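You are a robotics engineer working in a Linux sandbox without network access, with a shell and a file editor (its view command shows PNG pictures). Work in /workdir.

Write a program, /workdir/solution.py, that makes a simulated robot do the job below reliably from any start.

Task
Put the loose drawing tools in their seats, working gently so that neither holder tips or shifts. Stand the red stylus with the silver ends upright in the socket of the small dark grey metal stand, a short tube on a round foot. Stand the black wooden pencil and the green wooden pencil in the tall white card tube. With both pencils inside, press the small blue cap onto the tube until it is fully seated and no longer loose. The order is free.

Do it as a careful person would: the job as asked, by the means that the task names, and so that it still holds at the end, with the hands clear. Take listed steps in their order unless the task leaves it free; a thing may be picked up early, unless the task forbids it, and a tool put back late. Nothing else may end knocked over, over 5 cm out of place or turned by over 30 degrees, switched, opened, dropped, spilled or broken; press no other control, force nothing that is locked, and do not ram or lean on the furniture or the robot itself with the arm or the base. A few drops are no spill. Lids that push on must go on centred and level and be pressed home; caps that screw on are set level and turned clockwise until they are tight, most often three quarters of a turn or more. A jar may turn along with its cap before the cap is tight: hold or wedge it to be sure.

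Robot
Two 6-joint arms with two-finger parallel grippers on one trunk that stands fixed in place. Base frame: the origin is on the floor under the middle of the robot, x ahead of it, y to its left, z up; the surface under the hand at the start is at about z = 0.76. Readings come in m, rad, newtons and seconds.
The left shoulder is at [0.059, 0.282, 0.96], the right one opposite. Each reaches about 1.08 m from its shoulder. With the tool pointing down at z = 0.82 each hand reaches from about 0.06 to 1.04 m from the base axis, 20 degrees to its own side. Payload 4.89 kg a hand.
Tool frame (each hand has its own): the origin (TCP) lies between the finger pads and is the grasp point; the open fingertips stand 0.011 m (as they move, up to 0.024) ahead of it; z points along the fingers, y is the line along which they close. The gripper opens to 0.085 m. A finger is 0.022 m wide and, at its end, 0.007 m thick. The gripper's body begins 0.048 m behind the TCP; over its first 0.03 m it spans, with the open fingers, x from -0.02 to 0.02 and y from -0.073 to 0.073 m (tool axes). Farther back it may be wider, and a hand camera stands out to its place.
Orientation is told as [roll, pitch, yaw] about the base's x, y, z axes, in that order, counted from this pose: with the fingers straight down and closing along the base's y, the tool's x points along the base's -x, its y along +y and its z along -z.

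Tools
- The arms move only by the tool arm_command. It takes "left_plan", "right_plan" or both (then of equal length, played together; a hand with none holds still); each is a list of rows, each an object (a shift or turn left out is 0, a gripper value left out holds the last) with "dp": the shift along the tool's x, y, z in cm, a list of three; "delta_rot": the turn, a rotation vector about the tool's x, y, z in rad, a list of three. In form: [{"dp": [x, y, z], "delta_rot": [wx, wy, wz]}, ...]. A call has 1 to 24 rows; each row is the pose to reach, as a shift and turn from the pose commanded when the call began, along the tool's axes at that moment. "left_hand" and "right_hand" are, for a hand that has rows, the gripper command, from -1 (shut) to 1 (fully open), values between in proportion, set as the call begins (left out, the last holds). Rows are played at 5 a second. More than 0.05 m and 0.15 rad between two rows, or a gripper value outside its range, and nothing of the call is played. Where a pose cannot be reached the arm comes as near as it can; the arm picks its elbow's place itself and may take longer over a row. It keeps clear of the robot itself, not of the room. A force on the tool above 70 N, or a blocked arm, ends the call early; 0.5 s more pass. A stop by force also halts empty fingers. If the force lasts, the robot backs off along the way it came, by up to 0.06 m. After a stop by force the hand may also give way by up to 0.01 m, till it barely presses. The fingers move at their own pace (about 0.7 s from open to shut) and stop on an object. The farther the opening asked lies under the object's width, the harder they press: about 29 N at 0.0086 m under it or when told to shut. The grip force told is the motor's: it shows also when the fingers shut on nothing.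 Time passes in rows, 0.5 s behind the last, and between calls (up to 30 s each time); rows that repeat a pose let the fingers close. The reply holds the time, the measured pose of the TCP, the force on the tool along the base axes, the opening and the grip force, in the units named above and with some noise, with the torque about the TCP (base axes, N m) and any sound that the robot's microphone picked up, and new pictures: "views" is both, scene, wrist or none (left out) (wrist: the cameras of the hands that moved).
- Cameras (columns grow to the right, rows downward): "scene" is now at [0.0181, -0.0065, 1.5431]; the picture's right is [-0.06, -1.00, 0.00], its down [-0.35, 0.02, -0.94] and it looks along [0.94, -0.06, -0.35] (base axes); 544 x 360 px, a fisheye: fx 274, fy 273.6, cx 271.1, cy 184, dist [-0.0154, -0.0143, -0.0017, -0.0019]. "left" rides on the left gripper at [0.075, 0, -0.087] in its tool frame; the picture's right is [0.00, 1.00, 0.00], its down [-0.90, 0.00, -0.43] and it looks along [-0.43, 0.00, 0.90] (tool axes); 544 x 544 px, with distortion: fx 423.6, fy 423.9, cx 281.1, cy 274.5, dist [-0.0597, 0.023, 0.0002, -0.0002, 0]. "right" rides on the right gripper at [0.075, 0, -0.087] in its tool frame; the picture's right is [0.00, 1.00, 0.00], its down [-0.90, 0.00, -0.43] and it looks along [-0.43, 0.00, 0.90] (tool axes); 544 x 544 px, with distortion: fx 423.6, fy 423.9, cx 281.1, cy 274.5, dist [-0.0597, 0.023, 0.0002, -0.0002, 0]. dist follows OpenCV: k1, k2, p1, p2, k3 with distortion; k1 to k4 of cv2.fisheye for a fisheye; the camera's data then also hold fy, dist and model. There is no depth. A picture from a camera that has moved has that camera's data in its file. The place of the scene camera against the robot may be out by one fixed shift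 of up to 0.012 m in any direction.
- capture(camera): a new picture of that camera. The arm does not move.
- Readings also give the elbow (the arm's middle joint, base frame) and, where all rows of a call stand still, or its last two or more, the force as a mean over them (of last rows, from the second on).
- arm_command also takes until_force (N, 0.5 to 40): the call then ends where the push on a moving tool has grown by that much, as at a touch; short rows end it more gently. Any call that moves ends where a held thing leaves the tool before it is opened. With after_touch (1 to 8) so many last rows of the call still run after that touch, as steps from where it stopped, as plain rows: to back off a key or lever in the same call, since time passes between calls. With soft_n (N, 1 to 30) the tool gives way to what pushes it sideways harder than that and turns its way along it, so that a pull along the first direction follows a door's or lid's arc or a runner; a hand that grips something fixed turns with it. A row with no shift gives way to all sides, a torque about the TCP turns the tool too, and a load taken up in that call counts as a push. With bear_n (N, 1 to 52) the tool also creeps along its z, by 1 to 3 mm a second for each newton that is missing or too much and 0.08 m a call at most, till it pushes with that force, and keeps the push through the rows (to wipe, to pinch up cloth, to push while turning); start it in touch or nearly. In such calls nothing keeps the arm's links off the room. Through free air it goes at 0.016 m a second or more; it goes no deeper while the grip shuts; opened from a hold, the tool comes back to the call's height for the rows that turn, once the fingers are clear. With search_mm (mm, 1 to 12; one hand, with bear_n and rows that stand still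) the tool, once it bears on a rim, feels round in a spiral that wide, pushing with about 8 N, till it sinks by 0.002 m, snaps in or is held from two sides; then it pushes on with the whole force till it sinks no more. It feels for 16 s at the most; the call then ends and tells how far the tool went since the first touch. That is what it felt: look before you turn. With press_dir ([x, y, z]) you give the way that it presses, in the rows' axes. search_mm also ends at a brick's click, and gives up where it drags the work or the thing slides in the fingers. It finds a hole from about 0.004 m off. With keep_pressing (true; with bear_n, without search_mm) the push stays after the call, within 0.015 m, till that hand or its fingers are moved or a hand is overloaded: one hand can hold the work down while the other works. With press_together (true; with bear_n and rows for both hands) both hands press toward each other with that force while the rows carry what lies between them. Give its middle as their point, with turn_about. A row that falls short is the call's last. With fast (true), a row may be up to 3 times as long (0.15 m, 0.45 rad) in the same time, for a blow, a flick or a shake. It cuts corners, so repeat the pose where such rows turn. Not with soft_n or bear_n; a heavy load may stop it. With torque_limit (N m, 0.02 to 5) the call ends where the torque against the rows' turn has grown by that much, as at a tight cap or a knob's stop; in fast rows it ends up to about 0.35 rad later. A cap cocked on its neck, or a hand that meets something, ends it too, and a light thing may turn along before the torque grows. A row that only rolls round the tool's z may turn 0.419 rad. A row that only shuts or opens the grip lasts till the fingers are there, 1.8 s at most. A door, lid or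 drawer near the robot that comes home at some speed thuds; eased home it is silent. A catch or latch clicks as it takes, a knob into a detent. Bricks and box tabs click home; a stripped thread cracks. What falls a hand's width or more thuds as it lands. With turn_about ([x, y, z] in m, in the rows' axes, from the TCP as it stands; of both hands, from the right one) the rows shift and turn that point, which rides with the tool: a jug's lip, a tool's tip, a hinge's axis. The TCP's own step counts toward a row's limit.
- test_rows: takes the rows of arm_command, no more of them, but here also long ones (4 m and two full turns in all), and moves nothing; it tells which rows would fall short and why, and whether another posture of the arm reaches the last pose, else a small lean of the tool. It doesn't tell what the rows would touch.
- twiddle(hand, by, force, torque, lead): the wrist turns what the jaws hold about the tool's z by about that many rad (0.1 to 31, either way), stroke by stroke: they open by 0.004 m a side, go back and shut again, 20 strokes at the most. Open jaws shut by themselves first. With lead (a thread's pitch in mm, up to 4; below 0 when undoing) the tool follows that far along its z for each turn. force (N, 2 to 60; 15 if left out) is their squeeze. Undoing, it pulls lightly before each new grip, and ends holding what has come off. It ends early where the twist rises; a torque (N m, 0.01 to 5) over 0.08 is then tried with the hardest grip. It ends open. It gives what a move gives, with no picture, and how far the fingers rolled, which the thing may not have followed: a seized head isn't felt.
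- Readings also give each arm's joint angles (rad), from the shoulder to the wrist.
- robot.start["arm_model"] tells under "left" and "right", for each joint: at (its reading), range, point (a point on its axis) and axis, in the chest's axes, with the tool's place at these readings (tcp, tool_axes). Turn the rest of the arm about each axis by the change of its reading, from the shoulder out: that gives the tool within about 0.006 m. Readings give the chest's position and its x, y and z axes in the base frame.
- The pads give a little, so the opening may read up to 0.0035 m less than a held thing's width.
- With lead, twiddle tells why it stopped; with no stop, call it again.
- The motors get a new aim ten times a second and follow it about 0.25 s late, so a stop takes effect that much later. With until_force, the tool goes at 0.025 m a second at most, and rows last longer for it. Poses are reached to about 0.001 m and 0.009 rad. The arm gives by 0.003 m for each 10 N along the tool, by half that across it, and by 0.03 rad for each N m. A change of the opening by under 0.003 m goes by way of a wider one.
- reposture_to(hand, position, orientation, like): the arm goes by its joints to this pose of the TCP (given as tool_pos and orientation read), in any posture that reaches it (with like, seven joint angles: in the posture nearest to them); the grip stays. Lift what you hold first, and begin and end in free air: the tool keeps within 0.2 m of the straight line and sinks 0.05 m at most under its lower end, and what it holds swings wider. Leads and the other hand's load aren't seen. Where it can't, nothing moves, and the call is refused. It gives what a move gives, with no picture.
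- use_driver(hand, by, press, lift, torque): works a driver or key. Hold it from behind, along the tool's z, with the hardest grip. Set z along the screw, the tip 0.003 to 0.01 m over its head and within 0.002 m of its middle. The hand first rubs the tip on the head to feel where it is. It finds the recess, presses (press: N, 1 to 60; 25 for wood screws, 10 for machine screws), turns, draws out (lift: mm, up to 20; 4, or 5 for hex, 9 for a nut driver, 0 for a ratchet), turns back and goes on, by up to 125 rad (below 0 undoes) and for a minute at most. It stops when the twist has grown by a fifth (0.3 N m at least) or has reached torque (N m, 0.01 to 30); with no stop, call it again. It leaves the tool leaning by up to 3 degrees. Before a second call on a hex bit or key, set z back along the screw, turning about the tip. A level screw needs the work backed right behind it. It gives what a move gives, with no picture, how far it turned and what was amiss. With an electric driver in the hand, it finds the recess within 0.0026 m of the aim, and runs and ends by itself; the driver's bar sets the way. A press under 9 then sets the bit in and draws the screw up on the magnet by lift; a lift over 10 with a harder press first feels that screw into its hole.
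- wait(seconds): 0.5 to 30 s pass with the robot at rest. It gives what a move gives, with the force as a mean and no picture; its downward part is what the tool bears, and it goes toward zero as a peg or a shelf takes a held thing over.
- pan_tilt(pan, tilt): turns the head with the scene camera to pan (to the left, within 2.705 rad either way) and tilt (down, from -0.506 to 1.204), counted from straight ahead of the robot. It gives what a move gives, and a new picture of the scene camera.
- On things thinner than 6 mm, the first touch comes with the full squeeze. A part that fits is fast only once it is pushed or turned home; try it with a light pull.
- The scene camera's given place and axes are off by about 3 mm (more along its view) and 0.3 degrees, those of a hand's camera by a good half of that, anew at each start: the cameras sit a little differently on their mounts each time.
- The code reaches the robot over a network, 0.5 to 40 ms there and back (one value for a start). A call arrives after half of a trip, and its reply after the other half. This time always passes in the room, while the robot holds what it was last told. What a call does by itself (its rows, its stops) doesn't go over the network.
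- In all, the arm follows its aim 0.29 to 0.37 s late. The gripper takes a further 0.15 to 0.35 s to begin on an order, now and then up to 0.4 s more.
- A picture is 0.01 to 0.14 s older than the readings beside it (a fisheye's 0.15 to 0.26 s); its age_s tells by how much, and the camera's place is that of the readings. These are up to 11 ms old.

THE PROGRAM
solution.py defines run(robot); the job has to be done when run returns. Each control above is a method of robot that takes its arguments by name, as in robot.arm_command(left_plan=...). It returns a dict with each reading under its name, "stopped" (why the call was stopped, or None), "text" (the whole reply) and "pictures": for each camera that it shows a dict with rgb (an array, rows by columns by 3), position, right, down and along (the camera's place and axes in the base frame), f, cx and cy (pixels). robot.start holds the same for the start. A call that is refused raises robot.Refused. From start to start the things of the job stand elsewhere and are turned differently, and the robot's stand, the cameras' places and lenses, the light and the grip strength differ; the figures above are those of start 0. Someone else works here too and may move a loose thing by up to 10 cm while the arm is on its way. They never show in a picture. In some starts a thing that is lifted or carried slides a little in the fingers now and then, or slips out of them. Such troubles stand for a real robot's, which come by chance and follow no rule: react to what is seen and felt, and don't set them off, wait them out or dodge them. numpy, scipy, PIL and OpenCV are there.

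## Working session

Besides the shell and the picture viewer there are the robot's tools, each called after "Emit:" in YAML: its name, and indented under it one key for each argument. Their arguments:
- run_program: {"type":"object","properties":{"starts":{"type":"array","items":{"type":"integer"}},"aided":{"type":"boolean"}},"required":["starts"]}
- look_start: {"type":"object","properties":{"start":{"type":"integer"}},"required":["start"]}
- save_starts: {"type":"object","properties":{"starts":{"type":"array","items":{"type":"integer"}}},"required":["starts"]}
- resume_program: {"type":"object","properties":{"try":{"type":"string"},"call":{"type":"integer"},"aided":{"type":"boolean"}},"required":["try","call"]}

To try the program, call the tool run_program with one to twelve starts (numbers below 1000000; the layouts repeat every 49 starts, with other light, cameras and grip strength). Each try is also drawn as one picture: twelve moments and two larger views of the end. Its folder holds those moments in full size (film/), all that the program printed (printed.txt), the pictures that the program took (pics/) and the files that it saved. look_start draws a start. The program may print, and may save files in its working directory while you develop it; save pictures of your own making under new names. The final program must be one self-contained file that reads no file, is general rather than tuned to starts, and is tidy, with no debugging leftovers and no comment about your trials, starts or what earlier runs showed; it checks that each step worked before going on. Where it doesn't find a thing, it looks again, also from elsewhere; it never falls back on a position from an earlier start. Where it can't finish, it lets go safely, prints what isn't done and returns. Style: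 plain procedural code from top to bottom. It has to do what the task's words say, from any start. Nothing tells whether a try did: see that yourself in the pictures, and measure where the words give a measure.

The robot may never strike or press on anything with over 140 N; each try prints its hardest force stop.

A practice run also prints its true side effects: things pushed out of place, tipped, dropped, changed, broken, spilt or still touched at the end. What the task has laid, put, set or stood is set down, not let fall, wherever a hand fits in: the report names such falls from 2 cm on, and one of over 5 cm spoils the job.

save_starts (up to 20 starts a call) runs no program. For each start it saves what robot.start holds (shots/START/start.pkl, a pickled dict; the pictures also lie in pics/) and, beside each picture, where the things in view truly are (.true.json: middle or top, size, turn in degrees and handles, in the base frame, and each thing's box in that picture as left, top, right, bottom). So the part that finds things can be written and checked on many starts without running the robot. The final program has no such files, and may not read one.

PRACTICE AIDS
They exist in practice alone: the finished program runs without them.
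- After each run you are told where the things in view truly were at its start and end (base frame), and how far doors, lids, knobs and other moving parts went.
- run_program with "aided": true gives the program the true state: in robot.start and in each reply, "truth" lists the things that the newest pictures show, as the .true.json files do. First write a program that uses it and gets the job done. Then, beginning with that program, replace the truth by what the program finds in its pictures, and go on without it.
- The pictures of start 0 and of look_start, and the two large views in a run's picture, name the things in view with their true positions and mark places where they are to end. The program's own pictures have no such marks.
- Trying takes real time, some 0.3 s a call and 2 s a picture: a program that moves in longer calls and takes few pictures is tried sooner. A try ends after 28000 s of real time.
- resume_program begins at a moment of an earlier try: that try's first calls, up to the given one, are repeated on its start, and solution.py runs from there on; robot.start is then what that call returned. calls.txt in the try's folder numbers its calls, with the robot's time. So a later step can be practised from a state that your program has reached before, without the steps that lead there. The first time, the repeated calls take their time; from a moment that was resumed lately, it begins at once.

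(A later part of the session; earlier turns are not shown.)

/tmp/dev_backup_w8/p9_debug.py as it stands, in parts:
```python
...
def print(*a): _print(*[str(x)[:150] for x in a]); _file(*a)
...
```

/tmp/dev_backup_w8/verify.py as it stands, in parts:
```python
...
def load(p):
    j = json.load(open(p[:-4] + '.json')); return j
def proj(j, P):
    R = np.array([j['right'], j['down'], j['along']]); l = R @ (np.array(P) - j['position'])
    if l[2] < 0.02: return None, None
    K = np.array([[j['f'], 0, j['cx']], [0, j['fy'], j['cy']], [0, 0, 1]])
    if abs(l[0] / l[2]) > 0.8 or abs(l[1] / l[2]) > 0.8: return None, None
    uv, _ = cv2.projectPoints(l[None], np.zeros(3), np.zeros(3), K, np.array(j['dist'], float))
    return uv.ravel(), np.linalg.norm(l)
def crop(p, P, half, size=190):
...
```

```bash
cd /workdir/dev && cmp ../solution.py final_candidate_2.py && echo same; python3 verify.py 055 767369:0.732,-0.38,0.783,-0.116 458359:0.709,-0.244,0.57,0.011 950225:0.819,-0.332,0.62,0.03 259633:0.742,0.006,0.789,0.145 377765:0.794,-0.142,0.962,-0.003 871280:0.719,-0.247,0.965,0.187 604473:0.889,-0.266,0.713,-0.085 281272:0.869,-0.224,0.905,-0.026 364663:0.985,-0.274,0.935,-0.063 758489:0.833,-0.135,0.864,0.105 357012:0.771,-0.164,0.85,0.109 478025:0.736,-0.271,0.635,0.137; ls -la /tmp/v/sheet.png; cat verify.py
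```

```text
same
-rw-r--r-- 1 agent agent 1676722 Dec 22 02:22 /tmp/v/sheet.png
"""verify.py RUN start:tx,ty,sx,sy ...  -> contact sheet of the tube's mouth (before / after the cap) and the stand."""
import sys, json, glob, cv2, numpy as np
def load(p):
    j = json.load(open(p[:-4] + '.json')); return j
def proj(j, P):
    R = np.array([j['right'], j['down'], j['along']]); l = R @ (np.array(P) - j['position'])
    if l[2] < 0.02: return None, None
    K = np.array([[j['f'], 0, j['cx']], [0, j['fy'], j['cy']], [0, 0, 1]])
    if abs(l[0] / l[2]) > 0.8 or abs(l[1] / l[2]) > 0.8: return None, None
    uv, _ = cv2.projectPoints(l[None], np.zeros(3), np.zeros(3), K, np.array(j['dist'], float))
    return uv.ravel(), np.linalg.norm(l)
def crop(p, P, half, size=190):
    j = load(p); uv, d = proj(j, P); r = half * j['f'] / d; z = size / (2 * r)
    up, _ = proj(j, np.array(P) + [0, 0, 0.01])
    a = 0 if up is None or np.linalg.norm(up - uv) < 4 else np.arctan2((up - uv)[0], -(up - uv)[1])
    R = z * np.array([[np.cos(a), np.sin(a)], [-np.sin(a), np.cos(a)]])
    M = np.hstack([R, (size / 2 - R @ uv)[:, None]])
    im = cv2.warpAffine(cv2.imread(p), M, (size, size), flags=cv2.INTER_CUBIC)
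    im = np.uint8(255 * (im / 255.) ** 0.75)
    cv2.putText(im, p.split('/')[-3][4:] + ' ' + p.split('/')[-1][:3], (3, 13), 0, 0.42, (255, 255, 255), 1); return im
tiles = []
for arg in sys.argv[2:]:
    s, v = arg.split(':'); tx, ty, sx, sy = map(float, v.split(','))
    pics = [p for p in sorted(glob.glob(f'/workdir/runs/{sys.argv[1]}_start{s}/pics/*.png')) if 'scene' not in p]
    T, S = [tx, ty, 0.96], [sx, sy, 0.83]
    top = []
    for p in pics:
        j = load(p); uv, d = proj(j, T)
        if uv is not None and d < 0.42 and (j['position'][2] - 0.96) / d > 0.85 and np.all((uv > 30) & (uv < 514)):
            im = crop(p, T, 0.012).astype(float); m = im.mean((0, 1))
            top.append((p, m[0] > 1.25 * m[2], im))
    capped = [p for p, b, _ in top if b]
    pink = [p for p, b, im in top if not b and p < capped[0] and ((im[..., 2] > 1.15 * im[..., 1]) & (im[..., 0] > 0.75 * im[..., 1]) & (im[..., 2] > 70)).mean() > 0.02]
    opened = [p for p, b, _ in top if not b and np.linalg.norm(np.array(load(p)['position'][:2]) - T[:2]) < 0.085]
    tiles.append(np.hstack([crop((opened or pink)[-1], T, 0.026), crop(capped[-1], T, 0.026), crop(pics[-1], S, 0.08)]))
if len(tiles) % 2: tiles.append(0 * tiles[0])
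cv2.imwrite('/tmp/v/sheet.png', np.vstack([np.hstack(tiles[i:i + 2]) for i in range(0, len(tiles), 2)]))Traceback (most recent call last):
  File "/workdir/dev/verify.py", line 33, in <module>
    pink = [p for p, b, im in top if not b and p < capped[0] and ((im[..., 2] > 1.15 * im[..., 1]) & (im[..., 0] > 0.75 * im[..., 1]) & (im[..., 2] > 70)).mean() > 0.02]
                                                   ~~~~~~^^^
IndexError: list index out of range
```

```bash
cd /workdir/runs && ls -d 055_*; for d in 055_*; do echo $d $(ls $d/pics/*.png | wc -l) $(ls $d); done; cat 055_start767369/printed.txt
```

```text
055_start259633
055_start281272
055_start357012
055_start364663
055_start377765
055_start458359
055_start478025
055_start604473
055_start758489
055_start767369
055_start871280
055_start950225
055_start259633 37 calls.txt film film.png pics printed.txt solution.py
055_start281272 35 calls.txt film film.png pics printed.txt solution.py
055_start357012 33 calls.txt film film.png pics printed.txt solution.py
055_start364663 45 calls.txt film film.png pics printed.txt solution.py
055_start377765 35 calls.txt film film.png pics printed.txt solution.py
055_start458359 35 calls.txt film film.png pics printed.txt solution.py
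055_start478025 33 calls.txt film film.png pics printed.txt solution.py
055_start604473 48 calls.txt film film.png pics printed.txt solution.py
055_start758489 33 calls.txt film film.png pics printed.txt solution.py
055_start767369 35 calls.txt film film.png pics printed.txt solution.py
055_start871280 33 calls.txt film film.png pics printed.txt solution.py
055_start950225 37 calls.txt film film.png pics printed.txt solution.py
Trouble: the fingers stand 0.0 mm apart: they don't hold the green pencil.
All four things are seated.
```

```bash
cd /workdir && sed -n 1,420p solution.py
```

```text
"""Put both pencils in the card tube, press its cap home and stand the stylus in its stand.

The hand cameras survey the desk and calibrate themselves on its grain. Each thing is looked at
again before it is grasped and is measured in the hand before it goes into its holder.

A pose is a pair (position, axes). A thing has a kind, a point (a rod's tip, or the middle of a
round thing's top) and an axis (toward the tip, or upward). All that is known is kept in `cell`.
"""
from itertools import combinations, product
from types import SimpleNamespace

import cv2
import numpy as np
from scipy.spatial.transform import Rotation

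UP = np.array([0.0, 0.0, 1.0])
TABLE = 0.76
CEILING = 1.6
CLUTTER_HEIGHT = 0.07

# The part of the desk that is searched, and the part that is mostly bare wood.
DESK = ((0.44, -0.64), (1.12, 0.68))
OPEN_DESK = ((0.59, -0.55), (0.97, 0.55))

# The arms: link lengths, joint limits with a margin, and the hand camera's nominal pose.
SIDE = {"left": 1.0, "right": -1.0}
OTHER = {"left": "right", "right": "left"}
ARM_BASE = np.array([0.06, 0.42, 0.96])
UPPER_ARM, FOREARM, WRIST_OFFSET, WRIST_LINK, TOOL_LINK = 0.425, 0.3922, 0.134, 0.1, 0.242
JOINT_LOW = np.array([-2.9, -1.55, 0.22, -1.05, 0.35, -3.02])
JOINT_HIGH = np.array([2.9, 1.85, 2.75, 4.65, 2.79, 3.02])
TOOL_DOWN = np.diag([-1.0, 1.0, -1.0])
CAMERA_PLACE = np.array([0.075, 0.0, -0.087])
CAMERA_LEAN = 0.4436
CAMERA_AXES = Rotation.from_euler("zy", [np.pi / 2, -CAMERA_LEAN]).as_matrix()
FULL_OPENING = 0.085
PAD_HALF_WIDTH = 0.011

# The left hand's survey (the right one's is its mirror image): the spot that the camera faces,
# its distance, and its azimuth, lean and spin in degrees.
SURVEY = [(0.76, 0.43, 0.52, 10, 10, 0), (0.98, 0.43, 0.52, 20, 28, -10), (0.96, 0.28, 0.52, -20, 25, 20),
          (0.74, 0.15, 0.5, 0, 15, 0), (0.8, 0.14, 0.5, 40, 40, 60), (0.6, 0.3, 0.52, 10, 0, -80),
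          (0.68, 0.28, 0.44, 0, 8, -150)]

# Ways to take the cap: cost, the fingers' tilt in degrees and their spin, and how far back from the
# cap's middle and under its top their lowest corner goes.
CAP_GRASPS = [(0, 0, 0, 0, 0.0058), (1, 20, 0, 0.003, 0.0068), (2, 20, np.pi, 0.003, 0.0068),
              (2.5, 36, 0, 0.001, 0.0066), (4, 50, np.pi, -0.0005, 0.0064)]

# The cap's way into the tube: how far the middle of its underside is from the mouth's middle toward the
# side that dips, how high over the rim, and its tilt in degrees.
CAP_WAY = [(-0.004, 0.016, 25), (-0.004, 0.0035, 25), (-0.0005, 0.0022, 25), (-0.0003, 0, 22), (0.0005, -0.0018, 16),
           (0.0012, -0.0022, 8), (0.0008, -0.003, 3), (0, -0.0055, 0)]

# Presses on the cap, made in turn until it snaps: the spot's offset from the cap's middle and the most force.
# Those near the edge level a cap that sits cocked.
PRESSES = [((0, 0), 17), ((0, 0), 20), ((0.012, 0), 12), ((-0.006, 0.0105), 12), ((-0.006, -0.0105), 12),
           ((0, 0), 20), ((0, 0), 25)]

# Fingers that stand closer than this hold the cap by its plug.
FLANGE_WIDTH = 0.0317

HOVER = 0.07
REMAP_ROWS = 32000
ATTEMPTS = 7
ROUNDS = 2

# Forces in newtons: a touch that stands out from the sensor's noise, and what the cap's plug may take
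# to enter the tube.
TOUCH = 5
PLUG_FORCE = 9


class Trouble(Exception):
    """A step did not go as it should; the text says what was seen or felt."""


class NoWay(Trouble):
    """An arm has not moved, since it found no clear way."""


# ---------------------------------------------------------------- geometry

def unit(v):
    return np.asarray(v, float) / np.linalg.norm(v)


def heading(angle):
    return np.array([np.cos(angle), np.sin(angle), 0.0])


def bearing(v):
    return np.arctan2(v[1], v[0])


def circle(count):
    """So many evenly spread angles."""
    return np.arange(count) * 2 * np.pi / count


def turn(vector):
    return Rotation.from_rotvec(vector).as_matrix()


def angle_between(a, b):
    return np.arctan2(np.linalg.norm(np.cross(a, b)), a @ b)


def turn_between(a, b):
    """The smallest turn that takes direction a to direction b."""
    axis = np.cross(a, b)
    return turn(axis / max(np.linalg.norm(axis), 1e-12) * angle_between(a, b))


def straight(start, end, step, turn_step=0.12):
    """Poses along the straight line from one pose (left out) to another."""
    shift, twist = end[0] - start[0], Rotation.from_matrix(start[1].T @ end[1]).as_rotvec()
    count = int(np.ceil(max(np.linalg.norm(shift) / step, np.linalg.norm(twist) / turn_step, 1e-6)))
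    return [(start[0] + shift * t, start[1] @ turn(twist * t)) for t in np.arange(1, count + 1) / count]


def shifted(pose, shift):
    return pose[0] + shift, pose[1]


def pose_gap(a, b):
    return np.linalg.norm(a[0] - b[0]) + 0.2 * Rotation.from_matrix(a[1].T @ b[1]).magnitude()


def make_thing(kind, point, axis, score=1.0):
    return SimpleNamespace(kind=kind, point=point, axis=axis, score=score)


def points_along(thing, count):
    return thing.point - np.linspace(0, thing.kind.length, count)[:, None] * thing.axis


def middle_of(thing):
    return points_along(thing, 3)[1]


def in_tool(pose, thing):
    """A thing in the frame of a tool at this pose; held, it is that tool's load."""
    return make_thing(thing.kind, (thing.point - pose[0]) @ pose[1], thing.axis @ pose[1])


def carried(pose, load):
    """Where a load is with the tool at this pose."""
    return make_thing(load.kind, pose[0] + pose[1] @ load.point, pose[1] @ load.axis)


def placing(load, axes, point, axis):
    """The tool pose, turned as little as may be from these axes, that gives a load this point and axis."""
    axes = turn_between(axes @ load.axis, axis) @ axes
    return point - axes @ load.point, axes


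# ---------------------------------------------------------------- the arms

def tool_axes(azimuth, tilt, spin=0.0):
    """Fingers tilted from straight down toward an azimuth; with no spin the camera trails."""
    return turn(azimuth * UP) @ turn([0, -tilt, 0]) @ TOOL_DOWN @ turn(spin * UP)


def camera_pose(target, distance, azimuth, lean, spin, dip=0.0):
    """The tool pose from which its camera sees a target along a line that leans from straight down.
    With dip, the target shows that far from the picture's middle, away from the fingers."""
    facing = tool_axes(azimuth, lean, spin)
    axes = facing @ turn([0, CAMERA_LEAN - dip, 0])
    return np.asarray(target) - distance * facing[:, 2] - axes @ CAMERA_PLACE, axes


def finger_reach(opening):
    """How far the fingertips stand ahead of the TCP at this opening."""
    return np.sqrt(0.057 ** 2 - (opening / 2 - 0.006) ** 2) - 0.033


def fingertips_at(spot, axes, opening):
    """The tool pose that puts the lowest point of the fingertips' ends round a spot."""
    edge = -PAD_HALF_WIDTH * np.round(np.clip(axes[2, 0] / 0.2, -1, 1))
    return spot - axes @ [edge, 0, finger_reach(opening)], axes


def fingertip_height(pose, opening):
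    place, axes = pose
    return place[2] + finger_reach(opening) * axes[2, 2] - PAD_HALF_WIDTH * abs(axes[2, 0])


def arm_base(hand):
    return ARM_BASE * [1, SIDE[hand], 1]


def arm_frames(hand, q):
    """Joint centres, the inward direction and the tool pose for rows of joint angles."""
    side = SIDE[hand]
    pan, lift, bend, pitch, swing, roll = np.atleast_2d(q).T[:, :, None]
    out = np.hstack([np.cos(pan), -side * np.sin(pan), 0 * pan])
    inward = side * np.cross(out, UP)
    elbow = arm_base(hand) + UPPER_ARM * (np.sin(lift) * out + np.cos(lift) * UP)
    wrist = elbow + FOREARM * (np.sin(lift + bend) * out + np.cos(lift + bend) * UP)
    slope = lift + bend - pitch
    link = np.cos(slope) * out - np.sin(slope) * UP
    knuckle = wrist + WRIST_OFFSET * inward + WRIST_LINK * link
    z = np.cos(swing) * inward - np.sin(swing) * (np.sin(slope) * out + np.cos(slope) * UP)
    x = side * np.sin(roll) * np.cross(z, link) - np.cos(roll) * link
    return SimpleNamespace(elbow=elbow, wrist=wrist, knuckle=knuckle, inward=inward, link=link,
                           tcp=knuckle + TOOL_LINK * z, axes=np.stack([x, np.cross(z, x), z], -1))


def solve_arm(hand, pose):
    """Joint angles (elbow up) that give this tool pose, or None where there are none."""
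    side, (place, axes) = SIDE[hand], pose
    x, z = axes[:, 0], axes[:, 2]
    knuckle = place - TOOL_LINK * z - arm_base(hand)
    radius = np.hypot(*knuckle[:2])
    if radius < 2 * WRIST_OFFSET:
        return None
    azimuth = bearing(knuckle) + side * np.arcsin(WRIST_OFFSET / radius)
    out, inward = heading(azimuth), heading(azimuth - side * np.pi / 2)
    slope = np.arctan2(-z @ out, -z[2])
    link = np.cos(slope) * out - np.sin(slope) * UP
    wrist = knuckle - WRIST_LINK * link
    cosine = ((wrist @ out) ** 2 + wrist[2] ** 2 - UPPER_ARM ** 2 - FOREARM ** 2) / (2 * UPPER_ARM * FOREARM)
    if abs(cosine) > 1:
        return None
    bend = np.arccos(cosine)
    lift = np.arctan2(wrist @ out, wrist[2]) - np.arctan2(FOREARM * np.sin(bend), UPPER_ARM + FOREARM * cosine)
    q = np.array([-side * azimuth, lift, bend, (lift + bend - slope + 1.33) % (2 * np.pi) - 1.33,
                  np.arccos(np.clip(z @ inward, -1, 1)), np.arctan2(side * x @ np.cross(z, link), -x @ link)])
    return q if np.all((q > JOINT_LOW) & (q < JOINT_HIGH)) else None


def postures(hand, poses):
    """Joint angles along straight lines through these poses, or None if the arm can't follow."""
    if solve_arm(hand, poses[0]) is None:
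        return None
    fine = poses[:1] + [pose for a, b in zip(poses, poses[1:]) for pose in straight(a, b, 0.04)]
    q = [solve_arm(hand, pose) for pose in fine]
    if any(posture is None for posture in q) or np.abs(np.diff(q, axis=0)).max(initial=0) > 0.6:
        return None
    return np.array(q)


def strain(q):
    """A cost that grows as postures come near a straight elbow or a joint's end."""
    q = np.atleast_2d(q)
    return np.maximum(0.4 - np.minimum(q - JOINT_LOW, JOINT_HIGH - q).min(0), 0).sum()


def pose_of(cell, hand):
    """The tool's measured pose."""
    axes = Rotation.from_euler("xyz", cell.reply[hand + "_orientation"]).as_matrix() @ TOOL_DOWN
    return np.array(cell.reply[hand + "_tool_pos"]) + cell.mounts[hand][6:], axes


def joints_of(cell, hand):
    return np.delete(cell.reply[hand + "_joint angles"], 2)


def opening_of(cell, hand):
    return cell.reply[hand + "_grip_width"]


def over_table(cell, hand):
    """How high a hand's fingertips read over the table."""
    return fingertip_height(pose_of(cell, hand), opening_of(cell, hand)) - TABLE


# ---------------------------------------------------------------- what the things look like

# Paints: weights on the log of red, green and blue, scaled so that a part differs from the wood by
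# about 1, and the value under which differences don't count.
PAINTS = {"dark": ((0, -1.7, 0), -9), "light": ((0, 1.7, 0), -9), "grey": ((-2.2, 1.8, 0.4), -9),
          "green": ((-1.7, 2.3, -0.6), 0.25), "red": ((2, -2.7, 0.7), -9), "pink": ((4.5, -6.1, 1.6), 0),
          "cool": ((-0.5, 0, 0.5), -9), "blue": ((-2, 0, 2), 2.3)}


# Probes: a paint, a weight, points of an edge and the way out of the paint there. Their frame is
# (across the line of sight, toward the camera, back along the thing's axis); lengths come in mm.
def sides(paint, weight, radius, start, end, count):
    """The outline of a stretch of a cylinder."""
    return paint, weight, np.linspace((radius, 0, start), (radius, 0, end), count) / 1000, np.array([1, 0, 0])


def border(paint, weight, radius, depth, way):
    """Where a paint ends along a rod, on the way backward (1) or toward the tip (-1)."""
    return paint, weight, (np.array([[0.15, 1, 0], [0.5, 0.85, 0]]) * radius + depth * UP) / 1000, way * UP


def arc(paint, weight, radius, depth, start, end, count):
    """A piece of a circle round the axis, between angles counted from the side nearest the camera."""
    outward = np.array([heading(np.radians(90 - angle)) for angle in np.linspace(start, end, count)])
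    return paint, weight, (radius * outward + depth * UP) / 1000, outward


# Kinds: marks tell a thing from others. A rod is placed exactly by its flanks and ends, and its body is
# its painted stretch. A round thing is placed by its edges, a holder's first two being at its mouth; its
# outline is (radius, depth under its top) of cylinders that cover it. The fingers come at a thing with an
# opening and hold it between two widths.
def pencil_kind(name, body_paint, body_marks):
    return SimpleNamespace(
        name=name, shape="rod", length=0.172, radius=0.004, body=(0.015, 0.149), holder="tube",
        opening=0.028, widths=(0.0045, 0.0105),
        marks=[*body_marks, border(body_paint, 0.1, 3.7, 149, 1), border(body_paint, 0.1, 3.3, 15, -1),
               sides("grey", 0.1, 3.7, 152, 160, 2), sides("pink", 0.1, 3.5, 165, 169, 2),
               border("pink", 0.1, 3.5, 162.5, -1), border("cool", 0.1, 0, 172, 1)],
        flanks=[sides("any", 0.7, 3.7, 18, 146, 33)],
        ends=[border(body_paint, 0.15, 3.7, 149, 1), border(body_paint, 0.15, 3.3, 15, -1),
              border("pink", 0.4, 3.5, 162.5, -1), border("pink", 0.4, 3, 171.5, 1)])


BLACK_PENCIL = pencil_kind("black pencil", "dark", [sides("grey", 0.35, 3.7, 20, 144, 12),
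                                                    sides("dark", 0.15, 3.7, 20, 144, 6),
                                                    sides("green", -0.45, 3.7, 20, 144, 6)])
GREEN_PENCIL = pencil_kind("green pencil", "green", [sides("green", 0.5, 3.7, 20, 144, 12)])
STYLUS = SimpleNamespace(
    name="stylus", shape="rod", length=0.121, radius=0.0045, body=(0.014, 0.087), holder="stand",
    opening=0.028, widths=(0.0055, 0.0145),
    marks=[sides("red", 0.45, 4.5, 18, 76, 8), sides("grey", 0.2, 4.5, 92, 118, 4), border("red", 0.15, 4.5, 14, -1),
           border("red", 0.15, 4.5, 87, 1), border("grey", 0.05, 0, 121, 1)],
    flanks=[sides("red", 0.35, 4.5, 16, 84, 18), sides("any", 0.25, 4.5, 16, 118, 26)],
    ends=[border("red", 0.2, 4.4, 14, -1), border("red", 0.2, 4.5, 87, 1)])
CAP = SimpleNamespace(
    name="cap", shape="round", length=0.01, radius=0.01725, outline=[(0.018, 0)], holder="tube",
    opening=0.046, widths=(0.027, 0.037),
    marks=[arc("blue", 1.0, 16.8, 2, 10, 170, 7)],
    edges=[arc("sharp", 0.35, 17.1, 0.1, 92, 178, 14), arc("sharp", 0.35, 15.8, 9.8, 2, 70, 12),
           arc("sharp", 0.3, 14, 0, 92, 178, 12)])
TUBE = SimpleNamespace(
    name="tube", shape="round", length=0.2, radius=0.0185, outline=[(0.02, -0.004)], depth=0.196,
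    marks=[sides("grey", 0.7, 18.5, 10, 190, 7), arc("grey", 0.15, 18.5, 199, 10, 60, 2),
           arc("grey", 0.15, 18.5, 0, 120, 170, 2)],
    edges=[arc("dark", 0.35, 16.5, 0, 10, 170, 12), arc("light", 0.35, 18.5, 0, 10, 170, 12),
           sides("grey", 0.3, 18.5, 10, 190, 10)])
STAND = SimpleNamespace(
    name="stand", shape="round", length=0.05, radius=0.024, outline=[(0.025, 0.038), (0.012, 0)], depth=0.042,
    marks=[arc("grey", 0.45, 24, 46, 20, 110, 4), sides("dark", 0.3, 10.5, 6, 24, 2),
           arc("dark", 0.25, 7, 0, 90, 160, 2)],
    edges=[arc("dark", 0.55, 6.5, 0, 10, 170, 9), sides("dark", 0.15, 10, 4, 20, 4),
           arc("grey", 0.3, 24, 46, 10, 120, 8)])
KINDS = {kind.name: kind for kind in (TUBE, STAND, BLACK_PENCIL, GREEN_PENCIL, CAP, STYLUS)}
PENCILS = ("black pencil", "green pencil")
LOOSE = (*PENCILS, "cap", "stylus")


# ---------------------------------------------------------------- pictures

def make_view(picture, hand, opening, mount, wood):
    """A hand camera's picture, straightened, as log colours less that of the wood, with the
    fingers blanked out. The camera's pose is corrected by the error of its mount."""
    lens = np.array([[picture["f"], 0, picture["cx"]], [0, picture["fy"], picture["cy"]], [0, 0, 1]])
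    rgb = np.asarray(picture["rgb"], np.float32)
    warp = cv2.initUndistortRectifyMap(lens, np.array(picture["dist"], float), None, lens, rgb.shape[1::-1],
                                       cv2.CV_32FC1)
    rgb = cv2.remap(rgb, *warp, cv2.INTER_CUBIC, borderMode=cv2.BORDER_REPLICATE)
    axes = Rotation.from_matrix(np.array([picture["right"], picture["down"], picture["along"]]).T).as_matrix()
    place = np.array(picture["position"], float)
    view = SimpleNamespace(hand=hand, given=(place, axes), focus=np.diag(lens)[:2], centre=lens[:2, 2],
                           colours=(np.log(np.maximum(rgb, 0) + 8) - wood).astype(np.float32))
    remount(view, mount)
    reach = finger_reach(opening)
    for side in (1, -1):
        finger = [(x, side * (opening / 2 + y), z) for x in (-0.013, 0.013) for y, z in
                  ((0, reach + 0.002), (0.011, reach + 0.002), (0.024, reach - 0.036), (0.05, -0.06), (0, -0.06))]
        blank(view, place + (np.array(finger) - CAMERA_PLACE) @ CAMERA_AXES @ axes.T)
    return view


def remount(view, mount):
    """Correct a camera's pose: by a shift and a turn in its own axes and a shift of its whole arm."""
    place, axes = view.given
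    view.place, view.axes = place + axes @ mount[:3] + mount[6:], axes @ turn(mount[3:6])


def pixels(view, points):
    """The column and row at which points show."""
    local = (points - view.place) @ view.axes
    return local[..., :2] / np.maximum(local[..., 2:], 1e-3) * view.focus + view.centre


def blank(view, corners):
    """Take what a convex body hides out of a view."""
    outline = cv2.convexHull(np.clip(pixels(view, corners), -5000, 5000).astype(np.int32))
    view.colours[cv2.fillConvexPoly(np.zeros(view.colours.shape[:2], np.uint8), outline, 1) > 0] = np.nan


def sample(view, points):
    """The colours at a grid of points; nan where the view doesn't show them."""
    spots = pixels(view, points).astype(np.float32)
    return np.concatenate([cv2.remap(view.colours, spots[first:first + REMAP_ROWS], None, cv2.INTER_LINEAR,
                                     borderMode=cv2.BORDER_CONSTANT, borderValue=(np.nan,) * 4)
                           for first in range(0, len(spots), REMAP_ROWS)])


def level_grid(area, height, step):
    """Points of a level grid between an area's two corners, indexed by x and y."""
    x, y = np.meshgrid(*(np.arange(low, high, step) for low, high in zip(*area)), indexing="ij")
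    return np.stack([x, y, np.full_like(x, height)], -1)


def blurred(image, sigma):
    """A Gaussian blur that passes over nan."""
    known = np.isfinite(image)
    total = cv2.GaussianBlur(np.where(known, image, 0).astype(np.float32), (0, 0), sigma)
    return total / np.maximum(cv2.GaussianBlur(known.astype(np.float32), (0, 0), sigma), 1e-6)


def wood_colour(view):
    colours = sample(view, level_grid(OPEN_DESK, TABLE, 0.005)).reshape(-1, 3)
    return np.nanmedian(colours, 0)


def calibrate(views):
    """The correction (see remount) for each hand's camera with which the wood grain of all these
    views falls together on the table."""
    mounts, slot = np.zeros((2, 9)), {"left": slice(0, 9), "right": slice(9, 18)}
    prior = 100 / np.tile(np.repeat([0.002, 0.004, 0.002], 3), 2) ** 2
    for step, sigma in [(0.003, 1.5)] * 4 + [(0.002, 1.0)] * 2 + [(0.0015, 0.8)] * 2:
        grid = level_grid(OPEN_DESK, TABLE, step)
        grains = [grain_of(view, grid, step, sigma) for view in views]
```

```bash
cd /workdir/dev && cat > verify2.py <<'EOF'
"""verify2.py RUN start:tx,ty,sx,sy ...  -> contact sheet of the tube's mouth (before / after the cap) and the stand."""
import sys, json, glob, cv2, numpy as np
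src = open('/workdir/dev/verify.py').read().split('tiles = []')[0]
exec(src)
tiles = []
for arg in sys.argv[2:]:
    s, v = arg.split(':'); tx, ty, sx, sy = map(float, v.split(','))
    pics = [p for p in sorted(glob.glob(f'/workdir/runs/{sys.argv[1]}_start{s}/pics/*.png')) if 'scene' not in p]
    T, S = [tx, ty, 0.96], [sx, sy, 0.83]
    top = []
    for p in pics:
        j = load(p); uv, d = proj(j, T)
        if uv is not None and d < 0.42 and (j['position'][2] - 0.96) / d > 0.7 and np.all((uv > 30) & (uv < 514)):
            im = crop(p, T, 0.012).astype(float); m = im.mean((0, 1))
            top.append((p, m[0] / m[2], np.linalg.norm(np.array(j['position'][:2]) - T[:2]), d))
    print(s, [(p.split('/')[-1][:3], round(b, 2), round(o, 3), round(d, 2)) for p, b, o, d in top])
EOF
python3 verify2.py 055 767369:0.732,-0.38,0.783,-0.116 458359:0.709,-0.244,0.57,0.011 950225:0.819,-0.332,0.62,0.03 259633:0.742,0.006,0.789,0.145 377765:0.794,-0.142,0.962,-0.003 871280:0.719,-0.247,0.965,0.187 604473:0.889,-0.266,0.713,-0.085 281272:0.869,-0.224,0.905,-0.026 364663:0.985,-0.274,0.935,-0.063 758489:0.833,-0.135,0.864,0.105 357012:0.771,-0.164,0.85,0.109 478025:0.736,-0.271,0.635,0.137 | sed 's/np.float64//g'
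```

```text
767369 [('000', (0.69), (0.199), (0.3)), ('023', (0.62), (0.069), (0.32)), ('025', (0.67), (0.039), (0.26)), ('035', (0.6), (0.154), (0.35)), ('038', (0.66), (0.15), (0.28)), ('055', (0.66), (0.239), (0.34)), ('071', (0.6), (0.006), (0.17)), ('101', (0.66), (0.238), (0.34)), ('114', (0.59), (0.005), (0.17)), ('129', (0.63), (0.044), (0.17)), ('140', (1.62), (0.015), (0.17)), ('156', (1.59), (0.022), (0.17))]
458359 [('030', (0.66), (0.137), (0.31)), ('035', (0.62), (0.122), (0.34)), ('038', (0.63), (0.097), (0.26)), ('055', (0.67), (0.239), (0.34)), ('070', (0.6), (0.003), (0.17)), ('103', (0.67), (0.241), (0.34)), ('118', (0.61), (0.003), (0.17)), ('130', (0.61), (0.048), (0.17)), ('142', (1.33), (0.017), (0.17)), ('159', (1.41), (0.016), (0.17))]
950225 [('023', (0.69), (0.169), (0.36)), ('025', (0.7), (0.069), (0.27)), ('028', (0.7), (0.07), (0.28)), ('030', (0.78), (0.276), (0.4)), ('038', (0.74), (0.207), (0.31)), ('057', (0.78), (0.244), (0.34)), ('070', (0.67), (0.001), (0.17)), ('124', (0.66), (0.001), (0.17)), ('139', (0.69), (0.052), (0.17)), ('149', (1.55), (0.015), (0.17)), ('166', (1.29), (0.021), (0.17))]
259633 [('011', (0.72), (0.194), (0.34)), ('030', (0.67), (0.203), (0.35)), ('063', (0.68), (0.238), (0.34)), ('078', (0.69), (0.005), (0.17)), ('094', (0.68), (0.239), (0.34)), ('107', (0.67), (0.006), (0.17)), ('123', (0.67), (0.047), (0.17)), ('133', (1.65), (0.021), (0.17)), ('150', (1.56), (0.018), (0.17))]
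377765 [('030', (0.69), (0.183), (0.34)), ('056', (0.67), (0.24), (0.34)), ('072', (0.65), (0.007), (0.17)), ('109', (0.66), (0.24), (0.34)), ('123', (0.66), (0.007), (0.17)), ('137', (0.64), (0.045), (0.17)), ('147', (1.47), (0.012), (0.17)), ('165', (1.35), (0.022), (0.17)), ('182', (1.72), (0.039), (0.09))]
871280 [('023', (0.75), (0.174), (0.36)), ('030', (0.78), (0.146), (0.32)), ('035', (0.77), (0.13), (0.35)), ('038', (0.77), (0.108), (0.26)), ('055', (0.73), (0.244), (0.34)), ('070', (0.71), (0.005), (0.17)), ('086', (0.72), (0.245), (0.34)), ('100', (0.71), (0.006), (0.17)), ('114', (0.74), (0.056), (0.17)), ('125', (1.68), (0.024), (0.17)), ('141', (1.67), (0.012), (0.17))]
604473 [('023', (0.63), (0.262), (0.41)), ('025', (0.66), (0.159), (0.31)), ('028', (0.65), (0.162), (0.32)), ('091', (0.64), (0.002), (0.17)), ('119', (0.58), (0.239), (0.34)), ('188', (0.63), (0.002), (0.17)), ('202', (0.68), (0.05), (0.17)), ('214', (1.57), (0.017), (0.17)), ('230', (1.18), (0.019), (0.17))]
281272 [('025', (0.8), (0.172), (0.31)), ('028', (0.79), (0.175), (0.32)), ('030', (0.83), (0.269), (0.39)), ('053', (0.83), (0.246), (0.35)), ('069', (0.75), (0.004), (0.17)), ('100', (0.74), (0.245), (0.34)), ('113', (0.74), (0.003), (0.17)), ('127', (0.79), (0.048), (0.17)), ('138', (1.62), (0.017), (0.17)), ('161', (1.34), (0.021), (0.17))]
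364663 [('025', (0.7), (0.244), (0.36)), ('028', (0.69), (0.245), (0.37)), ('112', (0.71), (0.24), (0.34)), ('125', (0.62), (0.002), (0.17)), ('172', (0.69), (0.24), (0.34)), ('183', (0.61), (0.003), (0.17)), ('197', (0.66), (0.093), (0.14)), ('209', (1.22), (0.014), (0.17)), ('224', (1.22), (0.017), (0.17))]
758489 [('028', (0.66), (0.234), (0.36)), ('030', (0.71), (0.225), (0.36)), ('054', (0.69), (0.243), (0.34)), ('070', (0.65), (0.004), (0.17)), ('086', (0.68), (0.244), (0.35)), ('100', (0.64), (0.004), (0.17)), ('114', (0.69), (0.054), (0.17)), ('126', (1.5), (0.02), (0.17)), ('145', (1.31), (0.016), (0.17))]
357012 [('030', (0.66), (0.16), (0.33)), ('035', (0.67), (0.219), (0.39)), ('055', (0.67), (0.243), (0.35)), ('069', (0.62), (0.003), (0.17)), ('087', (0.66), (0.244), (0.35)), ('103', (0.59), (0.004), (0.17)), ('120', (0.62), (0.047), (0.17)), ('131', (1.37), (0.013), (0.17)), ('149', (1.42), (0.023), (0.17))]
478025 [('023', (0.67), (0.159), (0.35)), ('028', (0.68), (0.087), (0.29)), ('030', (0.69), (0.173), (0.33)), ('035', (0.68), (0.14), (0.35)), ('038', (0.69), (0.118), (0.26)), ('055', (0.7), (0.241), (0.34)), ('070', (0.64), (0.002), (0.17)), ('085', (0.71), (0.242), (0.34)), ('098', (0.63), (0.002), (0.17)), ('110', (0.66), (0.049), (0.17)), ('123', (1.67), (0.014), (0.17)), ('138', (1.55), (0.02), (0.17))]
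```

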